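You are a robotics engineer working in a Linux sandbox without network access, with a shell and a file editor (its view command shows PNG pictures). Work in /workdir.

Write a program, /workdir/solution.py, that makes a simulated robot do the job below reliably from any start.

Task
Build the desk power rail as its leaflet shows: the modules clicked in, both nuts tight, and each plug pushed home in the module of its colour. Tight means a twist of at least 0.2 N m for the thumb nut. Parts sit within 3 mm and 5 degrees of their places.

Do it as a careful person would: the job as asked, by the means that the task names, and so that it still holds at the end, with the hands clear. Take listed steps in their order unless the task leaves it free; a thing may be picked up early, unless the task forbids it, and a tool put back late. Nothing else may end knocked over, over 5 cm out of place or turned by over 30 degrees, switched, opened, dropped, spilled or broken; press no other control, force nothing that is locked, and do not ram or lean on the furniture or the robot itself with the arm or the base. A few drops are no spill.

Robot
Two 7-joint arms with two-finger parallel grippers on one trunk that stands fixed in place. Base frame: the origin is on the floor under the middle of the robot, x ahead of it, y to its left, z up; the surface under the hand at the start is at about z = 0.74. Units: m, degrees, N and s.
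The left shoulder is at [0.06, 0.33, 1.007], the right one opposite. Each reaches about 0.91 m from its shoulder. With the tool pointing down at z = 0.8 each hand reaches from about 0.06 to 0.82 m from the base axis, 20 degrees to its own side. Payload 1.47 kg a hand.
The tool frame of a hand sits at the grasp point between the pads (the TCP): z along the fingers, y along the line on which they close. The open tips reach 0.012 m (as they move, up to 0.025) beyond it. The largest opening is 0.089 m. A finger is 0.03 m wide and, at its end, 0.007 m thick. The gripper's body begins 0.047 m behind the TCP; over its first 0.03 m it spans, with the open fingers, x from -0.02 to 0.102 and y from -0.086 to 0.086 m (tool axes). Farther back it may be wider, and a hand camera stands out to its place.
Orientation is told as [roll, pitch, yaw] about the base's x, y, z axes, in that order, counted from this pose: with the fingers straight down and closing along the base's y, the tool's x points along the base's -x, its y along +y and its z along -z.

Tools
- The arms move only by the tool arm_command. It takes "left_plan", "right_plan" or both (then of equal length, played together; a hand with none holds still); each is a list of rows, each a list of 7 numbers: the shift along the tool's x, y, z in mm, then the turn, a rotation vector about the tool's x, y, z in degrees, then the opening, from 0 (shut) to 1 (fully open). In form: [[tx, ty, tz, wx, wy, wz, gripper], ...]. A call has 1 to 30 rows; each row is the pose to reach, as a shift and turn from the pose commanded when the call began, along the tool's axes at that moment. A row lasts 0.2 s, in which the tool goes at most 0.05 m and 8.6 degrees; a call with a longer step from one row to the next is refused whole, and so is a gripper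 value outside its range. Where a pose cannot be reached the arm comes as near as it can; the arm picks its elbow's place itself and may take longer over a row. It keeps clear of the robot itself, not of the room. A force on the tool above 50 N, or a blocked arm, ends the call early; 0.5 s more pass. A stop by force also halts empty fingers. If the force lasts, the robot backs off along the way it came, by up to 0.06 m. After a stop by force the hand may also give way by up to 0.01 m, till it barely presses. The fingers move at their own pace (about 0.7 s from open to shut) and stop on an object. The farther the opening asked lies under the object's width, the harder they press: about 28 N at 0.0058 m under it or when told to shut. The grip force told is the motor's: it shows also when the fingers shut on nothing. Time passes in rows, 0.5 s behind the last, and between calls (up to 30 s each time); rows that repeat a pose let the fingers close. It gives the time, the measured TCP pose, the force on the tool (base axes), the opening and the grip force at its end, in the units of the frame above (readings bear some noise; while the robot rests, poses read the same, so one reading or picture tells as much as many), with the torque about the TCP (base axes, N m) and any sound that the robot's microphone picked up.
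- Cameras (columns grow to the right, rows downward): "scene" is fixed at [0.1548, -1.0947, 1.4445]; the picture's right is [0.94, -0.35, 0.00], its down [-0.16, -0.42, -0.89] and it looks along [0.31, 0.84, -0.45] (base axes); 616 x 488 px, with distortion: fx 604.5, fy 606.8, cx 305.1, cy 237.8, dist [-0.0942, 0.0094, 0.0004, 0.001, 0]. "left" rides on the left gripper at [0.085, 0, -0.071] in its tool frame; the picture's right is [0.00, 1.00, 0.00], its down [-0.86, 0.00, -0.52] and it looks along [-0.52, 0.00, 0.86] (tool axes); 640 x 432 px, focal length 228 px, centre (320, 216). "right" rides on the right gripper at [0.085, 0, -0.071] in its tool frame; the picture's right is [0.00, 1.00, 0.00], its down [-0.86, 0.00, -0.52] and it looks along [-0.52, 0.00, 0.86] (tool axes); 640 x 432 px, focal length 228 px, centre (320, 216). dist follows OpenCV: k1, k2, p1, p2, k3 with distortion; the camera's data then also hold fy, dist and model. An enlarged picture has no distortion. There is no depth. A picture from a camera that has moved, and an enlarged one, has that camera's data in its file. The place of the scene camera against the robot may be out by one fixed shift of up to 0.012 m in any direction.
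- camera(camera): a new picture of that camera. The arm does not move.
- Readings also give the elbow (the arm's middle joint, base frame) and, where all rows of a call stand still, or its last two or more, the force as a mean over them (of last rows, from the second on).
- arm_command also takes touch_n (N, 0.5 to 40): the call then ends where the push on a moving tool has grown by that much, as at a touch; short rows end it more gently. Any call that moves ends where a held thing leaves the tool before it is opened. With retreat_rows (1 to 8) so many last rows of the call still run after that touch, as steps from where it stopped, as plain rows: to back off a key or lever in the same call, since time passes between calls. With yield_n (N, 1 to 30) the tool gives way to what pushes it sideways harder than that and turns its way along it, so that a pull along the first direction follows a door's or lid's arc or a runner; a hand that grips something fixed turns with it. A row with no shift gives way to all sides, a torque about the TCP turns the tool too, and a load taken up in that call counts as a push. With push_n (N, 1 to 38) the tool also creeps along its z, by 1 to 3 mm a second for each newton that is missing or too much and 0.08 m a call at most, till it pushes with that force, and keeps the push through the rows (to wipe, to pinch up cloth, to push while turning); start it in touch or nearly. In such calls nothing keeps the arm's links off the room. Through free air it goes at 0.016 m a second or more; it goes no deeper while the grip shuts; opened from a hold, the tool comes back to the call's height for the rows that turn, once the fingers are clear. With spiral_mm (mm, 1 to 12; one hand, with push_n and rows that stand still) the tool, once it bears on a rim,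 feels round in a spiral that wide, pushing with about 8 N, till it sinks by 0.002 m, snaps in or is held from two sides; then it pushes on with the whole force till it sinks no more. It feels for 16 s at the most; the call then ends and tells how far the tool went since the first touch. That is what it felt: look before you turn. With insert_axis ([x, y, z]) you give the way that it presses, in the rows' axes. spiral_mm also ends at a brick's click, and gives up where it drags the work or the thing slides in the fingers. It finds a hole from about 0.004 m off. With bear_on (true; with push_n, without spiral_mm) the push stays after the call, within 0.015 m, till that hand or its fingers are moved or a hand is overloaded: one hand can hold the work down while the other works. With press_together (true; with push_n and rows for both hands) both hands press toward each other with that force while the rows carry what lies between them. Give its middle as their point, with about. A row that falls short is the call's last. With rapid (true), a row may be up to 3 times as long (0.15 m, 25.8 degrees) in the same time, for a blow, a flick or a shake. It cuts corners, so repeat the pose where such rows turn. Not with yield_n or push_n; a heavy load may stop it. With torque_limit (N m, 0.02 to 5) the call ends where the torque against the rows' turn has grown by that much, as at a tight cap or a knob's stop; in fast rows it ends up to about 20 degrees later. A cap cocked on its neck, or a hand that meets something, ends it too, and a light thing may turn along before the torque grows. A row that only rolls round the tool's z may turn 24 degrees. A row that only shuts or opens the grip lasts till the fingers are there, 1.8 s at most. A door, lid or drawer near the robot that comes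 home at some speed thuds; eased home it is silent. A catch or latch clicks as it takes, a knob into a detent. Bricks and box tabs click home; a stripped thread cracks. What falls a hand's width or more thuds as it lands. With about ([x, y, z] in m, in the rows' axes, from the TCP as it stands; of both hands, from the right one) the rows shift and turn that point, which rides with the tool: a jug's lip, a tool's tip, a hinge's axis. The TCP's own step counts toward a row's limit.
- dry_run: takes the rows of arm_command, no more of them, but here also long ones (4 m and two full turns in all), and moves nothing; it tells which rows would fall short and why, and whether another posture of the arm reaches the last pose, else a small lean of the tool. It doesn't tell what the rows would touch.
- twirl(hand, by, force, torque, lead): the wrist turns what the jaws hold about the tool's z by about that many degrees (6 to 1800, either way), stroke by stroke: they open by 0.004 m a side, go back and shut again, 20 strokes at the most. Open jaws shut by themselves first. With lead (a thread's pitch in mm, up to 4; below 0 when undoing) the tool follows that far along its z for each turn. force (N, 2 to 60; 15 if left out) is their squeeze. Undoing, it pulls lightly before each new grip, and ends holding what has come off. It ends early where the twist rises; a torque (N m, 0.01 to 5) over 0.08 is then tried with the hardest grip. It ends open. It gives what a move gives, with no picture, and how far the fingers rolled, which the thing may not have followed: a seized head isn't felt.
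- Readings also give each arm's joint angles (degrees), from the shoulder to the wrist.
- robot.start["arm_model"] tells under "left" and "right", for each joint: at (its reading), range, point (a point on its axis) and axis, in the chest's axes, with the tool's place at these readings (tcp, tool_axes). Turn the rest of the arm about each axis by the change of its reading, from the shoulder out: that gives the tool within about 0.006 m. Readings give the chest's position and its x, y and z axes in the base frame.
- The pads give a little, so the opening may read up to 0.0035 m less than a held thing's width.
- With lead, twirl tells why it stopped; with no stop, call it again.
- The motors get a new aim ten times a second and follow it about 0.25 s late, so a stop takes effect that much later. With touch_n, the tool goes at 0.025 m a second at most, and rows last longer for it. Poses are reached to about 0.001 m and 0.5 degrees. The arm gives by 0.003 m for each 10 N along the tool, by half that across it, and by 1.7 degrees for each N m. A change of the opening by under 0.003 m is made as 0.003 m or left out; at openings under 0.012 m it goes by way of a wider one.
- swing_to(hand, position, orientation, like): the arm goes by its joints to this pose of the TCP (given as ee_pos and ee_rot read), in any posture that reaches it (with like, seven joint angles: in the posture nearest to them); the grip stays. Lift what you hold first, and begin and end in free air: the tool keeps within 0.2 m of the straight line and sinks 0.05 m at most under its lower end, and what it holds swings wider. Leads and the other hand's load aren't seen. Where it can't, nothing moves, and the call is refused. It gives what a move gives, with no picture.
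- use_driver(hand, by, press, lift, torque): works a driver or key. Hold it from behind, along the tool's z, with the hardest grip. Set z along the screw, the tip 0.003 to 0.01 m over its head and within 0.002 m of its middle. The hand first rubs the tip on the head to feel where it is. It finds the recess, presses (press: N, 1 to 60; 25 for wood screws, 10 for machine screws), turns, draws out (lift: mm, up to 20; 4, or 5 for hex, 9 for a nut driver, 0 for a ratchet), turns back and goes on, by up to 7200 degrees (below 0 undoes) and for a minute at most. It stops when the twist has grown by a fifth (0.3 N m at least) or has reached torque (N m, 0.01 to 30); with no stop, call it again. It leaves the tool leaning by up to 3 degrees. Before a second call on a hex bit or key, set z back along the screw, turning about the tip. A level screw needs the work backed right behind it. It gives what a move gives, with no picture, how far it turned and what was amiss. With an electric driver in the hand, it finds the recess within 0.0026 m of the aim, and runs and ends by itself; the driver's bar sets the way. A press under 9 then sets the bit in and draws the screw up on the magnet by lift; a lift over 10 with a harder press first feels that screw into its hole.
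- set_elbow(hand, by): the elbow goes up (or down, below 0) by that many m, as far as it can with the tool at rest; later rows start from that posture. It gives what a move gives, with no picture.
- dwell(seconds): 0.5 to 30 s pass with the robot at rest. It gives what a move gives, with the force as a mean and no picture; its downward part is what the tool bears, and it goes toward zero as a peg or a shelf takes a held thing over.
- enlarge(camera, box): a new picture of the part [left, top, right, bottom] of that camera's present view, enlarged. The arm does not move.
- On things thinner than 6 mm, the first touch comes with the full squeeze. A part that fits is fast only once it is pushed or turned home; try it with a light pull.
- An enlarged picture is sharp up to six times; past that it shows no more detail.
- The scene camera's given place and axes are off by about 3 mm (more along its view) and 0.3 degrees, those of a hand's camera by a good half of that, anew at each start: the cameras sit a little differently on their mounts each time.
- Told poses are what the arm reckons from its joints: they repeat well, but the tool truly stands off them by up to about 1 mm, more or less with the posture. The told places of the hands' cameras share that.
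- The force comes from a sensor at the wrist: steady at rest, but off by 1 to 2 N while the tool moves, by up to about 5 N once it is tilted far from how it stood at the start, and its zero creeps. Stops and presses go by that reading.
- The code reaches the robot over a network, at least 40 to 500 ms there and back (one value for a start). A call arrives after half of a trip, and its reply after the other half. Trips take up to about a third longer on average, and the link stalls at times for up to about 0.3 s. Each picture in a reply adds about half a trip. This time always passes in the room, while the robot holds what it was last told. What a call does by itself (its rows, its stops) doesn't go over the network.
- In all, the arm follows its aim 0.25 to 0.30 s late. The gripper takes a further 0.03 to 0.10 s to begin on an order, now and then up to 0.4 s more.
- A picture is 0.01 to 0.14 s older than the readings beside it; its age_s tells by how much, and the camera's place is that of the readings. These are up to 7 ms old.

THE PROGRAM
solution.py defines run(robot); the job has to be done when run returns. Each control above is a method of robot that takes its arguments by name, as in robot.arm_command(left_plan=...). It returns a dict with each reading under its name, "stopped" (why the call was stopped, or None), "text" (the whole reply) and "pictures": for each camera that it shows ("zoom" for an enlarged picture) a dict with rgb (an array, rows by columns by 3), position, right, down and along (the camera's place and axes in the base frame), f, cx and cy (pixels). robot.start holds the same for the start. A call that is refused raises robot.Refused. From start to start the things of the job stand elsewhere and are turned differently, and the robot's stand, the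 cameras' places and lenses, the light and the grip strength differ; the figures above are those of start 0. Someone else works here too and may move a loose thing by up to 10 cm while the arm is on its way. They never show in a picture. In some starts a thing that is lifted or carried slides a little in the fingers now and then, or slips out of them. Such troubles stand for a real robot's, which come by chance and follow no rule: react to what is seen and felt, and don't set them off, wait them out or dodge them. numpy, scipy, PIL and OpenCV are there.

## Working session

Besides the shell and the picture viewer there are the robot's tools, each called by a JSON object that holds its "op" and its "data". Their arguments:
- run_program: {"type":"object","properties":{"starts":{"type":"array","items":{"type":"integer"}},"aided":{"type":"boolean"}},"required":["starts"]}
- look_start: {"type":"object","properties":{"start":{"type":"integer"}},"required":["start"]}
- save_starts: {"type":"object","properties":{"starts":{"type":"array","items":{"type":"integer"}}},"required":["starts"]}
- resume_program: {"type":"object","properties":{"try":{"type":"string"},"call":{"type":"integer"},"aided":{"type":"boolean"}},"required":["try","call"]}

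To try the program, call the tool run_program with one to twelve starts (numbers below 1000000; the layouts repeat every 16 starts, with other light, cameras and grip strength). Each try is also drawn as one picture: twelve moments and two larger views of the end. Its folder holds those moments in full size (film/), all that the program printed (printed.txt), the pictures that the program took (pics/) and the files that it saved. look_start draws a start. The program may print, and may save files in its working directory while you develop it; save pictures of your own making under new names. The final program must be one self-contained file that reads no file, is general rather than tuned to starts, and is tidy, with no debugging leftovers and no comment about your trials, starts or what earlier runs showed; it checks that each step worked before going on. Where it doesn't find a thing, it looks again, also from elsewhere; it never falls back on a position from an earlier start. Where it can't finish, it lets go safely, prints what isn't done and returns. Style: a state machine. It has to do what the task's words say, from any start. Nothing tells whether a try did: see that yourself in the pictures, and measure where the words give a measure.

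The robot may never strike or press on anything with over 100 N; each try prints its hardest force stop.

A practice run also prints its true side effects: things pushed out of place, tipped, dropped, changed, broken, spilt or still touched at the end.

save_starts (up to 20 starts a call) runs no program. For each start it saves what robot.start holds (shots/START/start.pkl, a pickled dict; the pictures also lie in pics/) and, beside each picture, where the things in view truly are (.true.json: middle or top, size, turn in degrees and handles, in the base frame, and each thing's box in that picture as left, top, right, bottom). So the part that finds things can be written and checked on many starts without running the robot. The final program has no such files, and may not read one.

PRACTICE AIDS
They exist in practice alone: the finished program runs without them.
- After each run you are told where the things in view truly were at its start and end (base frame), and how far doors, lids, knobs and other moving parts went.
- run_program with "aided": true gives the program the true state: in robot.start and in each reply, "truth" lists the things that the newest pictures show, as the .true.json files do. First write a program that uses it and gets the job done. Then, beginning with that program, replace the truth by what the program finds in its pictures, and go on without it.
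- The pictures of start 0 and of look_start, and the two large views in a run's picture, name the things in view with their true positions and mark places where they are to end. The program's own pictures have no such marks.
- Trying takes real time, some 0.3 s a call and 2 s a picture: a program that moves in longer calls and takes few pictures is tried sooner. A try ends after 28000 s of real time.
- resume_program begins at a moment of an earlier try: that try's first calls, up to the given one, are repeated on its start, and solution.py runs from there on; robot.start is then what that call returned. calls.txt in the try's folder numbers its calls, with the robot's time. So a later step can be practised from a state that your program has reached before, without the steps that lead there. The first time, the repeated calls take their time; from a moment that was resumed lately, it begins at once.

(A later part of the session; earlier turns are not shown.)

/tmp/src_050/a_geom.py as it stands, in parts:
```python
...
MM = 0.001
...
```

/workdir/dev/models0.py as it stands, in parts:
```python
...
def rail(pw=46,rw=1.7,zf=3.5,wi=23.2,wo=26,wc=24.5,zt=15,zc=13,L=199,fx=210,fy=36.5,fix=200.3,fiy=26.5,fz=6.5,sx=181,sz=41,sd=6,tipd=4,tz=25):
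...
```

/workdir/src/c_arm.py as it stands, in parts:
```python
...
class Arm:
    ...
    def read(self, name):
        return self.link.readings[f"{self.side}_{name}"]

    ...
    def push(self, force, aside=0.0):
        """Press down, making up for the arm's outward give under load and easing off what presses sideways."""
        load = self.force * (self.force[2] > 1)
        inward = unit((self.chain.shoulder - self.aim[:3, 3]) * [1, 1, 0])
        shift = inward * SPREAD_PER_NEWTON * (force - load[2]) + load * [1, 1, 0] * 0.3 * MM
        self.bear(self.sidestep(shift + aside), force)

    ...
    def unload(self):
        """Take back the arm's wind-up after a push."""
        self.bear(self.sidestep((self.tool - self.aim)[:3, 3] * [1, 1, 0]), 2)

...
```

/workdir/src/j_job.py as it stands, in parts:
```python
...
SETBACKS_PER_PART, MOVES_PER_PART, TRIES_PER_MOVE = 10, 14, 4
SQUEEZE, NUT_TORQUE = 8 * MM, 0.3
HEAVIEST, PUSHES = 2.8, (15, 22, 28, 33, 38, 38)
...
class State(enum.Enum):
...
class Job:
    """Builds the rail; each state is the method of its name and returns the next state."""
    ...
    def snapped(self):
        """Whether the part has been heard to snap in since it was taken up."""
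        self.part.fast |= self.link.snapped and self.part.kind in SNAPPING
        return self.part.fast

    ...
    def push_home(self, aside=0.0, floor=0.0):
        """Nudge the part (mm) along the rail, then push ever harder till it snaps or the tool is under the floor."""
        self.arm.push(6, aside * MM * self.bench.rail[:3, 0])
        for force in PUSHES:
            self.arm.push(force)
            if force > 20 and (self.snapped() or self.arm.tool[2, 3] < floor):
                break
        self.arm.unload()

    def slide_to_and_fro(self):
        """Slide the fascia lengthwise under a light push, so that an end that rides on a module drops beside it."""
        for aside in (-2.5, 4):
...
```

```bash
cd /workdir; awk '/^INSERT/{p=1} /^VERIFY/{p=0} p||/offset_from_seat|SETBACK/' runs/053_start286/log.txt | sed 's/ J \[.*//; s/gap.*//' | cut -c1-125
```

```text
INSERT fascia  call 595 t1128 real 1462
  height_over_seat 29.1
    #596 t1130 l arm7 {'touch_n': 5} [529.   15.3 803.1] [0.0, -0.5, -90.1] F [-0.3, -1.4, 2.1] 
  height_over_seat 0.1
    #597 t1132 l arm5 {'push_n': 5} [529.   16.3 803.1] [0.1, -0.7, -90.1] F [-0.5, -3.0, 3.0] 
    #598 t1133 l arm5 {'push_n': 5} [529.2  15.3 803.2] [0.1, -0.6, -90.1] F [-1.7, 2.4, 5.2] 
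    #599 t1135 l arm5 {'push_n': 2} [528.9  15.1 803.3] [-0.1, -0.6, -90.1] F [-0.7, -0.1, -0.1] 
    #600 t1136 l arm1  [528.9  15.  803.3] [0.0, -0.1, -90.1] F [-0.5, 0.0, -0.3] 
    #601 t1138 l arm6  [528.7  15.6 847.8] [0.1, -0.1, -90.1] F [-0.3, -0.1, -0.5] 
  offset_from_seat [0.7 0.4 0.9] r[ 0.1 -0.6 -0. ]
INSERT fascia  call 635 t1201 real 1565
  height_over_seat 28.9
    #636 t1203 l arm7 {'touch_n': 5} [529.2  15.1 803. ] [0.2, -0.5, -90.1] F [-1.2, -0.6, 0.3] 
  height_over_seat 3.1
    #637 t1205 l arm5 {'push_n': 8} [529.2  15.  802.9] [0.2, -0.4, -90.1] F [-0.8, -0.7, 7.3] 
  height_over_seat 3.0
    #638 t1206 l arm5 {'push_n': 8} [529.2  14.8 802.8] [0.2, -0.4, -90.1] F [-0.8, -0.7, 7.4] 
    #639 t1213 l arm30 {'push_n': 8} [529.   15.  802.5] [0.1, -0.2, -90.0] F [-0.7, -0.9, 7.3] 
  height_over_seat 2.6
    #640 t1214 l arm2 {'touch_n': 5} [528.7  15.1 802.4] [0.1, -0.3, -90.0] F [1.2, -1.2, -0.1] 
  height_over_seat 2.5
    #641 t1216 l arm5 {'push_n': 8} [528.5  15.  802.4] [0.3, -0.2, -90.1] F [0.5, -0.7, 7.5] 
  height_over_seat 2.5
    #642 t1218 l arm5 {'push_n': 8} [528.4  15.  802.4] [0.3, -0.2, -90.1] F [0.4, -0.5, 7.4] 
    #643 t1224 l arm30 {'push_n': 8} [528.2  14.9 802.2] [0.4, -0.1, -90.1] F [2.1, 1.3, 8.7] 
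    #644 t1228 l arm15 {'push_n': 8} [528.3  15.  802.2] [0.4, -0.1, -90.1] F [0.0, -1.0, 7.3] 
  height_over_seat 2.3
    #645 t1229 l arm2 {'touch_n': 5} [528.2  15.  802.2] [0.4, -0.1, -90.1] F [2.1, -3.3, -0.5] 
  height_over_seat 2.3
    #646 t1230 l arm5 {'push_n': 8} [528.3  15.2 802.1] [0.3, -0.1, -90.1] F [4.4, -3.8, 5.2] 
  height_over_seat 2.2
    #647 t1232 l arm5 {'push_n': 5} [528.4  15.2 802.1] [0.3, -0.1, -90.1] F [0.9, -4.7, 4.8] 
    #648 t1234 l arm5 {'push_n': 5} [528.8  14.3 802.3] [0.1, -0.1, -90.1] F [-1.4, 1.5, 4.3] 
    #649 t1235 l arm5 {'push_n': 2} [528.8  14.3 802.5] [-0.1, -0.1, -90.1] F [-0.7, 0.2, 0.2] 
    #650 t1236 l arm1  [528.8  14.2 802.4] [0.1, 0.4, -90.1] F [-0.4, -0.1, -0.2] 
    #651 t1238 l arm6  [528.6  14.  847. ] [0.1, 0.4, -90.1] F [-0.3, -0.1, -0.1] 
  offset_from_seat [ 0.7 -0.1  1.1] r[ 0.  -1.   0.1]
INSERT fascia  call 685 t1300 real 1760
  height_over_seat 28.2
    #686 t1303 l arm7 {'touch_n': 5} [529.2  14.6 802.4] [-0.1, 0.6, 89.9] F [-0.3, 0.1, -0.5] 
  height_over_seat 4.5
    #687 t1304 l arm5 {'push_n': 8} [529.1  14.5 801.9] [0.1, 0.4, 89.9] F [0.4, 0.6, 5.8] 
  height_over_seat 4.0
    #688 t1306 l arm5 {'push_n': 8} [529.   14.5 801.9] [0.1, 0.4, 89.9] F [-0.1, -0.2, 6.9] 
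    #689 t1312 l arm30 {'push_n': 8} [528.5  15.  801.5] [0.1, 0.2, 89.9] F [0.4, 0.7, 6.0] 
  height_over_seat 3.6
    #690 t1314 l arm2 {'touch_n': 5} [528.4  15.2 801.6] [0.2, 0.2, 90.0] F [2.0, -0.2, 0.0] 
  height_over_seat 3.7
    #691 t1315 l arm5 {'push_n': 8} [528.3  15.3 801.6] [0.1, 0.2, 90.0] F [2.7, -1.3, 6.5] 
  height_over_seat 3.7
    #692 t1317 l arm5 {'push_n': 8} [528.4  15.2 801.5] [0.2, 0.2, 90.0] F [1.2, 0.9, 7.7] 
    #693 t1323 l arm30 {'push_n': 8} [528.   15.9 801.5] [0.1, 0.4, 90.0] F [2.1, 3.8, 9.4] 
    #694 t1327 l arm15 {'push_n': 8} [528.   15.5 801.4] [0.1, 0.3, 90.0] F [0.4, 0.3, 8.0] 
  height_over_seat 3.5
    #695 t1328 l arm2 {'touch_n': 5} [528.   15.4 801.5] [0.0, 0.3, 90.0] F [3.0, -1.1, -0.6] 
  height_over_seat 3.6
    #696 t1330 l arm5 {'push_n': 8} [527.9  15.7 801.5] [-0.4, 0.4, 90.0] F [4.2, -1.9, 7.7] 
  height_over_seat 3.6
    #697 t1331 l arm5 {'push_n': 8} [527.9  15.8 801.5] [-0.3, 0.4, 90.0] F [2.9, -1.3, 6.8] 
    #698 t1338 l arm30 {'push_n': 8} [527.8  16.4 801.4] [-0.4, 0.5, 90.0] F [5.5, 4.9, 10.3] 
    #699 t1344 l arm30 {'push_n': 8} [527.8  15.4 801.1] [-0.3, 0.5, 89.9] F [2.5, -1.5, 6.7] 
  height_over_seat 3.2
    #700 t1346 l arm2 {'touch_n': 5} [527.8  15.9 801.2] [-0.3, 0.6, 89.9] F [2.7, -1.5, 0.5] 
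  height_over_seat 3.3
    #701 t1347 l arm5 {'push_n': 8} [527.8  16.3 801.2] [-0.3, 0.5, 90.0] F [2.5, 0.3, 7.6] 
  height_over_seat 3.3
    #702 t1349 l arm5 {'push_n': 2} [527.9  16.2 801.3] [-0.1, 0.5, 90.0] F [0.2, 0.7, 1.1] 
  height_over_seat 3.4
    #703 t1350 l arm2  [528.   16.1 804. ] [0.0, -0.2, 89.9] F [0.3, -0.1, -0.9] 
    #704 t1351 l arm2  [527.7  15.9 808.4] [0.0, -0.1, 89.9] F [-0.4, 0.0, -0.6] 
    #705 t1352 l arm6  [528.4  16.  842.4] [0.0, -0.1, 90.0] F [-0.7, -0.1, -1.0] 
ALIGN fascia  call 705 t1352 real 1954
    #706 t1353 l arm1  [529.   14.8 844.7] [0.0, -0.1, 90.0] F [-0.4, 0.2, -0.8] 
    #707 picture
  held_pose 0.74 shift(tool) [-0.1  0.1 -0.4] r[ 0.   0.3 -0.1]
  sight_rail 0.49 off [-0.5  0.  -0.3] r[-0.   0.1  0.1]
    #708 t1355 l arm3  [527.7  14.3 830.2] [0.0, -0.1, 90.0] F [-0.4, -0.2, -0.6] 
    #709 picture
  held_pose 0.75 shift(tool) [ 0.   0.  -0.1] r[ 0. -0. -0.]
  sight_rail 0.53 off [-0.2  0.  -0.1] r[-0.   0.1  0.1]
    #710 t1357 l arm2  [528.7  13.8 827.1] [0.5, -0.2, 89.9] F [-0.5, -0.1, -1.0] 
INSERT fascia  call 710 t1357 real 1961
  height_over_seat 28.9
    #711 t1359 l arm7 {'touch_n': 5} [529.1  14.3 801.3] [0.4, 0.1, 89.8] F [-1.0, 0.1, 1.1] 
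  height_over_seat 3.1
    #712 t1361 l arm5 {'push_n': 8} [528.9  14.2 801.1] [-0.1, 0.1, 89.9] F [-0.2, 1.0, 6.1] 
  height_over_seat 2.9
    #713 t1362 l arm5 {'push_n': 8} [528.9  14.2 801.1] [-0.1, 0.1, 89.9] F [-0.6, 0.2, 7.5] 
    #714 t1369 l arm30 {'push_n': 8} [528.8  14.2 800.8] [-0.1, -0.2, 90.0] F [0.0, 0.2, 7.2] 
  height_over_seat 2.6
    #715 t1370 l arm2 {'touch_n': 5} [528.1  14.5 801. ] [-0.1, -0.2, 90.0] F [0.7, 0.0, 0.6] 
  height_over_seat 2.8
    #716 t1372 l arm5 {'push_n': 8} [528.   15.1 800.8] [0.0, -0.2, 90.0] F [-0.1, 0.7, 7.7] 
  height_over_seat 2.6
    #717 t1373 l arm5 {'push_n': 8} [528.   15.1 800.8] [0.0, -0.2, 90.0] F [-0.4, -0.3, 7.4] 
    #718 t1380 l arm30 {'push_n': 8} [527.9  15.8 800.8] [0.0, -0.1, 90.0] F [1.4, 3.8, 9.2] 
    #719 t1383 l arm15 {'push_n': 8} [527.9  15.5 800.8] [0.1, -0.2, 90.0] F [-0.4, 1.1, 8.4] 
  height_over_seat 2.6
    #720 t1384 l arm2 {'touch_n': 5} [527.9  15.6 800.8] [0.0, -0.2, 90.0] F [2.4, -1.0, 0.0] 
  height_over_seat 2.6
    #721 t1386 l arm5 {'push_n': 8} [527.9  15.9 800.8] [0.0, -0.1, 90.0] F [4.4, -2.9, 5.9] 
  height_over_seat 2.6
    #722 t1388 l arm5 {'push_n': 8} [527.9  15.7 800.8] [0.0, -0.2, 90.0] F [0.2, 0.5, 8.0] 
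    #723 t1394 l arm30 {'push_n': 8} [527.8  15.9 800.6] [-0.1, 0.0, 90.0] F [4.7, 4.9, 10.2] 
    #724 t1401 l arm30 {'push_n': 8} [527.9  15.5 800.5] [0.0, -0.1, 90.0] F [0.4, -0.4, 7.2] 
  height_over_seat 2.3
    #725 t1402 l arm2 {'touch_n': 5} [527.8  15.9 800.6] [0.0, -0.1, 90.0] F [2.0, -1.5, 0.2] 
  height_over_seat 2.4
    #726 t1404 l arm5 {'push_n': 8} [527.8  16.1 800.5] [0.0, -0.1, 90.0] F [2.4, -1.6, 6.8] 
  height_over_seat 2.3
    #727 t1405 l arm5 {'push_n': 2} [527.9  16.1 800.7] [0.3, -0.1, 89.9] F [0.5, 0.1, 0.9] 
  height_over_seat 2.5
    #728 t1406 l arm2  [528.1  16.3 803.7] [0.4, -0.3, 89.9] F [0.6, -0.3, -1.4] 
    #729 t1407 l arm2  [527.7  16.3 807.9] [0.4, -0.2, 89.9] F [-0.4, 0.3, -1.0] 
    #730 t1409 l arm6  [527.6  16.1 841.9] [0.4, -0.2, 90.0] F [-0.3, 0.0, -1.0] 
ALIGN fascia  call 730 t1409 real 2165
    #731 t1410 l arm1  [528.6  15.5 843.2] [0.4, -0.3, 89.9] F [-0.3, -0.3, -1.3] 
    #732 picture
  held_pose 0.73 shift(tool) [-0.2  0.  -0.4] r[ 0.   0.6 -0. ]
  sight_rail 0.50 off [-0.4  0.   0. ] r[-0.   0.1  0.2]
    #733 t1412 l arm3  [528.8  13.4 830.6] [0.1, -1.2, 90.0] F [-0.2, -0.1, -0.9] 
    #734 picture
  held_pose 0.73 shift(tool) [-0.  -0.  -0.1] r[0. 0. 0.]
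  sight_rail 0.49 off [-0.5 -0.   0.1] r[-0.   0.1  0.1]
    #735 t1413 l arm2  [528.1  13.5 827.1] [0.1, -1.2, 90.0] F [-0.6, -0.2, -0.6] 
INSERT fascia  call 735 t1413 real 2172
  height_over_seat 29.2
    #736 t1415 l arm7 {'touch_n': 5} [528.7  13.9 803.3] [0.0, -1.2, 90.0] F [-0.9, 0.6, -0.1] 
  height_over_seat 5.4
    #737 t1417 l arm5 {'push_n': 8} [528.6  13.9 803.2] [0.0, -1.2, 90.0] F [-0.4, 1.1, 7.4] 
  height_over_seat 5.3
    #738 t1418 l arm5 {'push_n': 8} [528.6  13.9 803.2] [0.0, -1.2, 90.0] F [-0.2, -0.1, 6.9] 
    #739 t1425 l arm30 {'push_n': 8} [528.   14.2 800. ] [-0.1, -0.5, 90.0] F [-1.2, -0.2, 6.6] 
  height_over_seat 2.1
    #740 t1426 l arm2 {'touch_n': 5} [527.8  14.5 800.1] [-0.1, -0.5, 90.0] F [1.6, -0.8, 0.5] 
  height_over_seat 2.2
    #741 t1428 l arm5 {'push_n': 8} [527.8  14.4 800.1] [-0.3, -0.5, 90.0] F [0.4, -0.2, 7.4] 
  height_over_seat 2.2
    #742 t1429 l arm5 {'push_n': 8} [527.8  14.4 800.1] [-0.3, -0.5, 90.0] F [0.6, -0.3, 7.5] 
    #743 t1436 l arm30 {'push_n': 8} [527.7  15.6 800.1] [-0.2, -0.8, 90.0] F [2.6, 3.0, 9.3] 
    #744 t1440 l arm15 {'push_n': 8} [528.1  14.9 800.3] [-0.2, -0.8, 90.0] F [0.9, -0.2, 7.6] 
  height_over_seat 2.4
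    #745 t1441 l arm2 {'touch_n': 5} [528.   15.  800.4] [-0.3, -0.8, 90.0] F [3.0, -0.7, 0.1] 
  height_over_seat 2.5
    #746 t1442 l arm5 {'push_n': 8} [527.7  15.6 800.2] [-0.4, -0.8, 90.0] F [2.8, -0.1, 7.1] 
  height_over_seat 2.3
    #747 t1444 l arm5 {'push_n': 8} [527.7  15.6 800.2] [-0.4, -0.8, 90.0] F [2.9, -1.6, 6.8] 
    #748 t1451 l arm30 {'push_n': 8} [527.6  15.8 800.1] [-0.6, -0.6, 90.0] F [5.3, 4.9, 10.3] 
    #749 t1457 l arm30 {'push_n': 8} [527.7  15.8 800. ] [-0.4, -0.5, 90.0] F [0.1, -0.1, 8.2] 
  height_over_seat 2.1
    #750 t1458 l arm2 {'touch_n': 5} [527.8  16.1 800.3] [-0.4, -0.5, 90.0] F [2.0, -1.5, 0.8] 
  height_over_seat 2.4
    #751 t1460 l arm5 {'push_n': 8} [527.8  16.2 800.2] [-0.4, -0.5, 90.0] F [2.2, -1.4, 7.1] 
  height_over_seat 2.3
    #752 t1462 l arm5 {'push_n': 2} [527.8  16.1 800.3] [0.0, -0.5, 90.0] F [0.1, 0.0, 1.2] 
  height_over_seat 2.4
    #753 t1463 l arm2  [527.7  16.  804. ] [0.1, -0.7, 90.0] F [0.1, -0.5, -1.1] 
    #754 t1464 l arm2  [527.6  16.2 808.2] [0.1, -0.7, 90.0] F [-0.1, -0.2, -1.1] 
    #755 t1466 l arm6  [528.   16.4 843.2] [0.1, -0.7, 90.0] F [-0.4, -0.2, -1.2] 
ALIGN fascia  call 755 t1466 real 2400
    #756 t1466 l arm1  [528.7  15.2 843.6] [0.1, -0.7, 90.0] F [-0.3, -0.2, -1.4] 
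    #757 picture
  held_pose 0.75 shift(tool) [-0.1  0.  -0.3] r[ 0.   0.4 -0. ]
  sight_rail 0.49 off [-0.3  0.   0.4] r[-0.   0.1  0.1]
    #758 t1468 l arm3  [528.7  13.6 830.7] [-0.1, -1.2, 90.0] F [-0.1, 0.1, -0.8] 
    #759 picture
  held_pose 0.76 shift(tool) [ 0. -0. -0.] r[ 0. -0.  0.]
  sight_rail 0.47 off [-0.5  0.   0.2] r[-0.   0.1  0.2]
    #760 t1470 l arm2  [528.5  13.9 826.7] [0.2, -1.8, 90.0] F [-0.7, 0.0, -1.1] 
INSERT fascia  call 760 t1470 real 2407
  height_over_seat 29.1
    #761 t1472 l arm7 {'touch_n': 5} [529.2  13.8 802.8] [0.2, -1.7, 90.0] F [-1.6, 0.0, 1.0] 
  height_over_seat 5.2
    #762 t1473 l arm5 {'push_n': 8} [527.9  13.7 799.9] [-0.2, -1.0, 90.1] F [0.3, 0.6, 5.5] 
  height_over_seat 2.3
    #763 t1475 l arm5 {'push_n': 8} [527.8  13.7 799.9] [-0.2, -1.0, 90.1] F [-0.2, 0.1, 7.9] 
    #764 t1481 l arm30 {'push_n': 8} [527.8  14.  799.7] [-0.1, -1.4, 90.0] F [-1.2, 0.2, 6.5] 
  height_over_seat 2.1
    #765 t1483 l arm2 {'touch_n': 5} [527.5  14.1 799.8] [-0.2, -1.4, 90.0] F [1.8, -1.0, 0.3] 
  height_over_seat 2.2
    #766 t1484 l arm5 {'push_n': 5} [527.7  15.6 799.8] [-0.1, -1.3, 90.0] F [2.3, -3.2, 3.7] 
    #767 t1486 l arm5 {'push_n': 5} [528.3  13.8 799.7] [0.0, -1.4, 90.0] F [-0.4, 2.2, 4.3] 
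    #768 t1487 l arm5 {'push_n': 2} [528.2  13.8 799.8] [0.3, -1.4, 90.0] F [-0.8, 0.4, 0.7] 
    #769 t1489 l arm1  [528.3  13.8 799.9] [0.2, -1.4, 90.0] F [-0.4, 0.0, 0.0] 
    #770 t1491 l arm6  [528.7  14.2 844.6] [0.2, -1.4, 90.0] F [-0.4, 0.1, -0.1] 
  offset_from_seat [ 0.8 -0.1  2.8] r[-0.1 -0.7  0.1]
  !!SETBACK ALIGN fascia the part slipped from the fingers
  offset_from_seat [ 0.2 -0.1  4.6] r[-6.5 -0.7 -0.1]
```

```bash
cd /workdir && python3 - <<'E'
def sub(p,old,new):
    s=open(p).read(); assert s.count(old)==1,(p,old); open(p,'w').write(s.replace(old,new))
sub('src/j_job.py','''        """Nudge the part (mm) along the rail, then push ever harder till it snaps or the tool is under the floor."""
''','''        """Nudge the part (mm) along the rail, then push ever harder till it snaps or the tool is under the floor.

        A module can snap in with its foot still on the next ridge, so it is then pushed toward the one before it.
        """
''')
sub('src/j_job.py','''                break
        self.arm.unload()

    def slide''','''                break
        if self.part.kind == "module" and self.snapped():
            self.arm.push(15, -SNUG * self.bench.rail[:3, 0])
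        self.arm.unload()

    def slide''')
sub('src/j_job.py','SQUEEZE, NUT_TORQUE = 8 * MM, 0.3','SQUEEZE, SNUG, NUT_TORQUE = 8 * MM, 3.5 * MM, 0.3')
E
cat > dev/x_tofascia.py <<'E'

_choose = Job.choose
def _stop(self):
    return State.DONE if self.bench.parts[12].placed else _choose(self)
Job.choose = _stop
E
python3 dev/build.py dev/x_tofascia.py
```

```text
(no output)
```

{"op": "run_program", "data": {"starts": [286,242,204,60]}}

```text
start 286: the program ran to its end; ended at 1267 s after 662 calls; force stops 0; side effects: none; picture: runs/054_start286/film.png
truly, at the start (base frame, m): end block middle [0.693, -0.139, 0.769], turned 151.0 degrees; end block middle [0.698, -0.039, 0.769], turned -46.0 degrees; rail fascia middle [0.625, 0.015, 0.763], turned -90.0 degrees; switch module middle [0.389, 0.307, 0.756], turned 79.0 degrees; white socket module middle [0.469, 0.376, 0.772], turned -55.0 degrees; white socket module middle [0.622, 0.351, 0.772], turned 59.0 degrees; red socket module middle [0.441, 0.177, 0.766], turned -29.0 degrees; blank module middle [0.596, -0.373, 0.769], turned -89.0 degrees; usb module middle [0.62, -0.296, 0.769], turned 132.0 degrees; phone module middle [0.758, -0.312, 0.769], turned -15.0 degrees; network module middle [0.671, -0.321, 0.769], turned -180.0 degrees; audio module middle [0.712, -0.407, 0.754], turned -51.0 degrees; video module middle [0.464, -0.405, 0.754], turned -79.0 degrees; thumb nut middle [0.684, -0.244, 0.765], turned 54.0 degrees; thumb nut middle [0.563, -0.277, 0.765], turned 149.0 degrees; red charger middle [0.71, 0.315, 0.787], turned -90.0 degrees
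truly, at the end (base frame, m): end block middle [0.53, -0.165, 0.774], turned 90.0 degrees; rail fascia middle [0.53, 0.015, 0.783], turned -90.0 degrees; switch module middle [0.53, 0.154, 0.779], turned 90.0 degrees; white socket module middle [0.53, 0.107, 0.778], turned 90.0 degrees; white socket module middle [0.53, 0.061, 0.777], turned -90.0 degrees; red socket module middle [0.53, 0.015, 0.778], turned -90.0 degrees; blank module middle [0.53, -0.02, 0.778], turned 90.0 degrees; usb module middle [0.53, -0.042, 0.777], turned -90.0 degrees; phone module middle [0.53, -0.065, 0.777], turned -90.0 degrees; network module middle [0.53, -0.089, 0.778], turned -90.0 degrees; audio module middle [0.53, -0.111, 0.778], turned -90.0 degrees; video module middle [0.53, -0.135, 0.778], turned -90.0 degrees; thumb nut middle [0.684, -0.244, 0.765], turned 54.0 degrees; thumb nut middle [0.563, -0.277, 0.765], turned 149.0 degrees; red charger middle [0.71, 0.315, 0.787], turned -90.0 degrees; orange usb stick middle [0.71, 0.255, 0.786], turned -90.0 degrees
Setback with the second end block, could not line the part up over its seat: the part slipped from the fingers.

start 242: the program ran to its end; ended at 1363 s after 662 calls; force stops 0; side effects: none; picture: runs/054_start242/film.png
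truly, at the start (base frame, m): end block middle [0.743, 0.013, 0.769], turned -54.0 degrees; end block middle [0.733, -0.198, 0.769], turned -120.0 degrees; rail fascia middle [0.625, 0.015, 0.763], turned -90.0 degrees; switch module middle [0.486, 0.293, 0.774], turned -159.0 degrees; white socket module middle [0.522, 0.401, 0.772], turned 127.0 degrees; white socket module middle [0.606, 0.275, 0.772], turned 104.0 degrees; red socket module middle [0.437, 0.07, 0.764], turned 7.0 degrees; blank module middle [0.46, -0.391, 0.751], turned 77.0 degrees; usb module middle [0.6, -0.372, 0.769], turned -68.0 degrees; phone module middle [0.649, -0.242, 0.769], turned 174.0 degrees; network module middle [0.518, -0.437, 0.751], turned 21.0 degrees; audio module middle [0.681, 0.06, 0.769], turned 172.0 degrees; video module middle [0.554, -0.317, 0.769], turned -114.0 degrees; thumb nut middle [0.415, -0.273, 0.747], turned -44.0 degrees; thumb nut middle [0.735, -0.368, 0.765], turned 76.0 degrees; red charger middle [0.71, 0.315, 0.787], turned -90.0 degrees
truly, at the end (base frame, m): end block middle [0.53, -0.166, 0.774], turned 90.0 degrees; rail fascia middle [0.53, 0.015, 0.783], turned -90.0 degrees; switch module middle [0.53, 0.152, 0.78], turned 90.0 degrees; white socket module middle [0.53, 0.107, 0.777], turned -90.0 degrees; white socket module middle [0.53, 0.061, 0.777], turned -90.0 degrees; red socket module middle [0.53, 0.015, 0.777], turned -90.0 degrees; blank module middle [0.53, -0.019, 0.777], turned 90.0 degrees; usb module middle [0.53, -0.043, 0.778], turned -90.0 degrees; phone module middle [0.53, -0.066, 0.778], turned -90.0 degrees; network module middle [0.53, -0.088, 0.777], turned -90.0 degrees; audio module middle [0.53,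 -0.111, 0.777], turned -90.0 degrees; video module middle [0.53, -0.134, 0.777], turned -90.0 degrees; thumb nut middle [0.415, -0.273, 0.747], turned -44.0 degrees; thumb nut middle [0.735, -0.368, 0.765], turned 76.0 degrees; red charger middle [0.71, 0.315, 0.787], turned -90.0 degrees; orange usb stick middle [0.71, 0.255, 0.786], turned -90.0 degrees
Setback with the switch module, could not take the part: the part slipped from the fingers.
Setback with the blank module, could not take the part: the blank module has moved.
Setback with the blank module, could not look closely at the part: the blank module is not where it was seen.

start 204: the program ran to its end; ended at 1316 s after 629 calls; force stops 0; side effects: none; picture: runs/054_start204/film.png
truly, at the start (base frame, m): end block middle [0.727, -0.116, 0.769], turned 44.0 degrees; end block middle [0.75, 0.006, 0.769], turned -89.0 degrees; rail fascia middle [0.625, 0.015, 0.763], turned -90.0 degrees; switch module middle [0.437, 0.308, 0.767], turned 120.0 degrees; white socket module middle [0.54, 0.275, 0.772], turned 12.0 degrees; white socket module middle [0.578, 0.361, 0.772], turned -107.0 degrees; red socket module middle [0.685, 0.382, 0.772], turned -22.0 degrees; blank module middle [0.474, -0.408, 0.754], turned -106.0 degrees; usb module middle [0.767, -0.32, 0.769], turned -2.0 degrees; phone module middle [0.639, -0.371, 0.769], turned -91.0 degrees; network module middle [0.475, -0.244, 0.769], turned -168.0 degrees; audio module middle [0.652, -0.245, 0.769], turned 17.0 degrees; video module middle [0.563, -0.344, 0.769], turned -139.0 degrees; thumb nut middle [0.589, -0.25, 0.765], turned -100.0 degrees; thumb nut middle [0.769, -0.385, 0.752], turned -12.0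 degrees; red charger middle [0.71, 0.315, 0.787], turned -90.0 degrees
truly, at the end (base frame, m): end block middle [0.53, -0.165, 0.774], turned -90.0 degrees; end block middle [0.53, 0.197, 0.774], turned -90.0 degrees; rail fascia middle [0.53, 0.015, 0.783], turned -90.0 degrees; switch module middle [0.53, 0.153, 0.779], turned -90.0 degrees; white socket module middle [0.53, 0.06, 0.778], turned 90.0 degrees; white socket module middle [0.53, 0.107, 0.777], turned -90.0 degrees; red socket module middle [0.53, 0.015, 0.778], turned -90.0 degrees; blank module middle [0.53, -0.019, 0.777], turned -90.0 degrees; usb module middle [0.53, -0.043, 0.778], turned -90.0 degrees; phone module middle [0.53, -0.066, 0.778], turned -90.0 degrees; network module middle [0.53, -0.088, 0.777], turned -90.0 degrees; audio module middle [0.529, -0.111, 0.777], turned -90.0 degrees; video module middle [0.53, -0.134, 0.777], turned -90.0 degrees; thumb nut middle [0.589, -0.25, 0.765], turned -100.0 degrees; red charger middle [0.71, 0.315, 0.787], turned -90.0 degrees; orange usb stick middle [0.71, 0.255, 0.786], turned -90.0 degrees

start 60: the program ran to its end; ended at 3895 s after 1597 calls; force stops 0; side effects: none; picture: runs/054_start60/film.png
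truly, at the start (base frame, m): end block middle [0.727, -0.116, 0.769], turned 44.0 degrees; end block middle [0.75, 0.006, 0.769], turned -89.0 degrees; rail fascia middle [0.625, 0.015, 0.763], turned -90.0 degrees; switch module middle [0.437, 0.308, 0.767], turned 120.0 degrees; white socket module middle [0.54, 0.275, 0.772], turned 12.0 degrees; white socket module middle [0.578, 0.361, 0.772], turned -107.0 degrees; red socket module middle [0.685, 0.382, 0.772], turned -22.0 degrees; blank module middle [0.474, -0.408, 0.754], turned -106.0 degrees; usb module middle [0.767, -0.32, 0.769], turned -2.0 degrees; phone module middle [0.639, -0.371, 0.769], turned -91.0 degrees; network module middle [0.475, -0.244, 0.769], turned -168.0 degrees; audio module middle [0.652, -0.245, 0.769], turned 17.0 degrees; video module middle [0.563, -0.344, 0.769], turned -139.0 degrees; thumb nut middle [0.589, -0.25, 0.765], turned -100.0 degrees; thumb nut middle [0.769, -0.385, 0.752], turned -12.0 degrees; red charger middle [0.71, 0.315, 0.787], turned -90.0 degrees
truly, at the end (base frame, m): end block middle [0.528, -0.165, 0.774], turned 90.0 degrees; end block middle [0.528, 0.197, 0.774], turned 90.0 degrees; rail fascia middle [0.529, 0.015, 0.785], turned 90.0 degrees; switch module middle [0.528, 0.154, 0.779], turned -90.0 degrees; white socket module middle [0.528, 0.062, 0.777], turned 90.0 degrees; white socket module middle [0.528, 0.108, 0.777], turned -90.0 degrees; red socket module middle [0.528, 0.016, 0.777], turned -90.0 degrees; blank module middle [0.528, -0.019, 0.778], turned -90.0 degrees; usb module middle [0.528, -0.042, 0.778], turned -90.0 degrees; phone module middle [0.528, -0.065, 0.777], turned -90.0 degrees; network module middle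 [0.528, -0.087, 0.777], turned -90.0 degrees; audio module middle [0.528, -0.11, 0.777], turned -90.0 degrees; video module middle [0.528, -0.135, 0.778], turned -90.0 degrees; thumb nut middle [0.588, -0.249, 0.765], turned -100.0 degrees; red charger middle [0.709, 0.316, 0.787], turned -90.0 degrees; orange usb stick middle [0.709, 0.256, 0.786], turned -90.0 degrees
Setback with the usb module, could not look closely at the part: the usb module is not where it was seen.
Setback with the phone module, could not look closely at the part: the phone module is not where it was seen.
Setback with the fascia, could not put the part in: the fascia does not go in.
Setback with the fascia, could not put the part in: the fascia does not go in.
Setback with the fascia, could not put the part in: the fascia does not go in.
Setback with the fascia, could not put the part in: the fascia is caught in the rail.
Not done (the fascia could not be brought to its place): fascia, first thumb nut, second thumb nut, red charger, usb stick, network tester, video stick.
```

```bash
cd /workdir; ls; ls src dev; wc -l src/*; ls /tmp/*.py /tmp/src_050; diff -r /tmp/src_050 src | head -300
```

```text
dev
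log.txt
pics
runs
shots
solution.py
src
start0
tools_truth.py
view
dev:
base.py
brief.sh
build.py
common.py
dbg.py
e1.py
e2.py
e3.py
e4.py
e5.py
e6.py
ed.py
fin.py
ins.py
last.py
lib.py
lint.py
map.py
mem.py
models0.py
mont.py
probe_head.txt
seg.py
sheet.py
show.py
summ.py
t1.py
t10.py
t11.py
t12.py
t13.py
t14.py
t15.py
t16.py
t17.py
t2.py
t20.py
t21.py
t22.py
t23.py
t24.py
t25.py
t26.py
t27.py
t28.py
t3.py
t30.py
t31.py
t32.py
t33.py
t34.py
t35.py
t36.py
t37.py
t38.py
t39.py
t4.py
t40.py
t41.py
t42.py
t43.py
t43s.py
t44.py
t45.py
t46.py
t47.py
t48.py
t49.py
t5.py
t50.py
t51.py
t52.py
t53.py
t6.py
t60.py
t61.py
t62.py
t63.py
t64.py
t65.py
t66.py
t67.py
t68.py
t7.py
t70.py
t71.py
t72.py
t8.py
t80.py
t81.py
t82.py
t83.py
t9.py
wrap.py
x_drop.py
x_fas.py
x_first.py
x_inject.py
x_probe.py
x_rev.py
x_short.py
x_slid.py
x_sw3.py
x_sw4.py
x_swing.py
x_swing2.py
x_tofascia.py
x_two.py
x_ups.py

src:
a_geom.py
b_kin.py
c_arm.py
d_shape.py
e_fit.py
f_kit.py
g_sight.py
h_bench.py
i_plan.py
j_job.py
   102 src/a_geom.py
    66 src/b_kin.py
   272 src/c_arm.py
   147 src/d_shape.py
   107 src/e_fit.py
   157 src/f_kit.py
   368 src/g_sight.py
   310 src/h_bench.py
   284 src/i_plan.py
   547 src/j_job.py
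  2360 total
/tmp/e.py
/tmp/e1.py
/tmp/e10.py
/tmp/e11.py
/tmp/e12.py
/tmp/e2.py
/tmp/e3.py
/tmp/e4.py
/tmp/e5.py
/tmp/e6.py
/tmp/e7.py
/tmp/e8.py
/tmp/e9.py
/tmp/sol34.py
/tmp/solution_026.py
/tmp/solution_034.py
/tmp/solution_045.py
/tmp/solution_051.py
/tmp/t.py
/tmp/t80.py
/tmp/t81.py
/tmp/v.py
/tmp/x_sw3.py

/tmp/src_050:
a_geom.py
b_kin.py
c_arm.py
d_shape.py
e_fit.py
f_kit.py
g_sight.py
h_bench.py
i_plan.py
j_job.py
diff -r /tmp/src_050/c_arm.py src/c_arm.py
35c35
<         self.field = EdgeField(self)
---
>         self.field = EdgeField(self.rgb)
diff -r /tmp/src_050/d_shape.py src/d_shape.py
120c120
<             self.sketches[key] = self.edges(self.middle + (0.22 + 2 * self.radius) * unit(key))[::2]
---
>             self.sketches[key] = self.edges(self.middle + (0.22 + 2 * self.radius) * unit(key))[::2].copy()
diff -r /tmp/src_050/e_fit.py src/e_fit.py
8,9c8,9
<     def __init__(self, picture):
<         self.picture, self.levels = picture, {}
---
>     def __init__(self, rgb):
>         self.rgb, self.levels = rgb, {}
15c15
<                 cv2.GaussianBlur(self.picture.rgb.astype(np.float32), (0, 0), 0.8)
---
>                 cv2.GaussianBlur(self.rgb.astype(np.float32), (0, 0), 0.8)
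diff -r /tmp/src_050/g_sight.py src/g_sight.py
6c6
< WAYS, FASCIA_SEEN = 8, 0.48
---
> WAYS, POINTS_AT_ONCE, FASCIA_SEEN = 8, 160, 0.48
131c131,134
<             total = total + np.tensordot(weight, window[np.append(way, [WAYS] * len(paints)), i, j], 1)
---
>             layer = np.append(way, [WAYS] * len(paints))
>             for k in range(0, len(layer), POINTS_AT_ONCE):
>                 some = slice(k, k + POINTS_AT_ONCE)
>                 total = total + np.tensordot(weight[some], window[layer[some], i[some], j[some]], 1)
diff -r /tmp/src_050/h_bench.py src/h_bench.py
4a5,7
> POSES_AT_ONCE = 1000
> 
> 
22a26,27
>         if len(poses) > POSES_AT_ONCE:
>             return np.concatenate([self.clearance(boxes, half, far) for half in np.array_split(poses, 2)])
diff -r /tmp/src_050/i_plan.py src/i_plan.py
13c13
<             "fascia": Fitting("y", 11, 29, 2.2, 2.2), "nut": Fitting("xy", 26, 17, 8.5, 1.8),
---
>             "fascia": Fitting("y", 11, 29, 2.2, 3.2), "nut": Fitting("xy", 26, 17, 8.5, 1.8),
32c32
< @functools.cache
---
> @functools.lru_cache(maxsize=1)
59,60c59,61
<             poses += [pose(centre + R @ (shift - tip_depth(width) * Z), R) for shift in shifts[keep]]
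<             costs += list(1.5 * np.maximum(0.7 - cover[keep], 0) + np.abs(shifts[keep] / MM) @ [0.02, 0, 0.004])
---
>             poses.append(np.tile(pose(centre, R), (keep.sum(), 1, 1)))
>             poses[-1][:, :3, 3] += (shifts[keep] - tip_depth(width) * Z) @ R.T
>             costs.append(1.5 * np.maximum(0.7 - cover[keep], 0) + np.abs(shifts[keep] / MM) @ [0.02, 0, 0.004])
62c63
<         groups.append((name, width, np.array(poses), np.array(costs) + 1.5 * by_its_pin))
---
>         groups.append((name, width, np.concatenate(poses), np.concatenate(costs) + 1.5 * by_its_pin))
125c126
<                 tools = seat @ poses[keep]
---
>                 poses, tools = poses[keep], seat @ poses[keep]
128c129
<                 options += [(cost[i], poses[keep][i], width, seat)
---
>                 options += [(cost[i], poses[i], width, seat)
diff -r /tmp/src_050/j_job.py src/j_job.py
6c6
< SQUEEZE, NUT_TORQUE = 8 * MM, 0.3
---
> SQUEEZE, SNUG, NUT_TORQUE = 8 * MM, 3.5 * MM, 0.3
192c192,193
<                 found = self.inside(self.height_over_seat() + margin) if kind == "plug" else self.sink()
---
>                 doubt = margin - 0.5 * self.tries
>                 found = self.inside(self.height_over_seat() + doubt) if kind == "plug" else self.sink()
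196c197,200
<         """Nudge the part (mm) along the rail, then push ever harder till it snaps or the tool is under the floor."""
---
>         """Nudge the part (mm) along the rail, then push ever harder till it snaps or the tool is under the floor.
> 
>         A module can snap in with its foot still on the next ridge, so it is then pushed toward the one before it.
>         """
201a206,213
>         if self.part.kind == "module" and self.snapped():
>             self.arm.push(15, -SNUG * self.bench.rail[:3, 0])
>         self.arm.unload()
> 
>     def slide_to_and_fro(self):
>         """Slide the fascia lengthwise under a light push, so that an end that rides on a module drops beside it."""
>         for aside in (-2.5, 4):
>             self.arm.push(5, aside * MM * self.bench.rail[:3, 0])
418a431,434
>             if not self.snapped() and not self.inside(self.height_over_seat() + 0.5):
>                 return self.back_out(0.0)
>         elif part.kind == "fascia":
>             self.slide_to_and_fro()
455a472,473
>         if part.kind == "fascia" and offset is not None:
>             height += STUD_X * abs(offset[2, 0])
```

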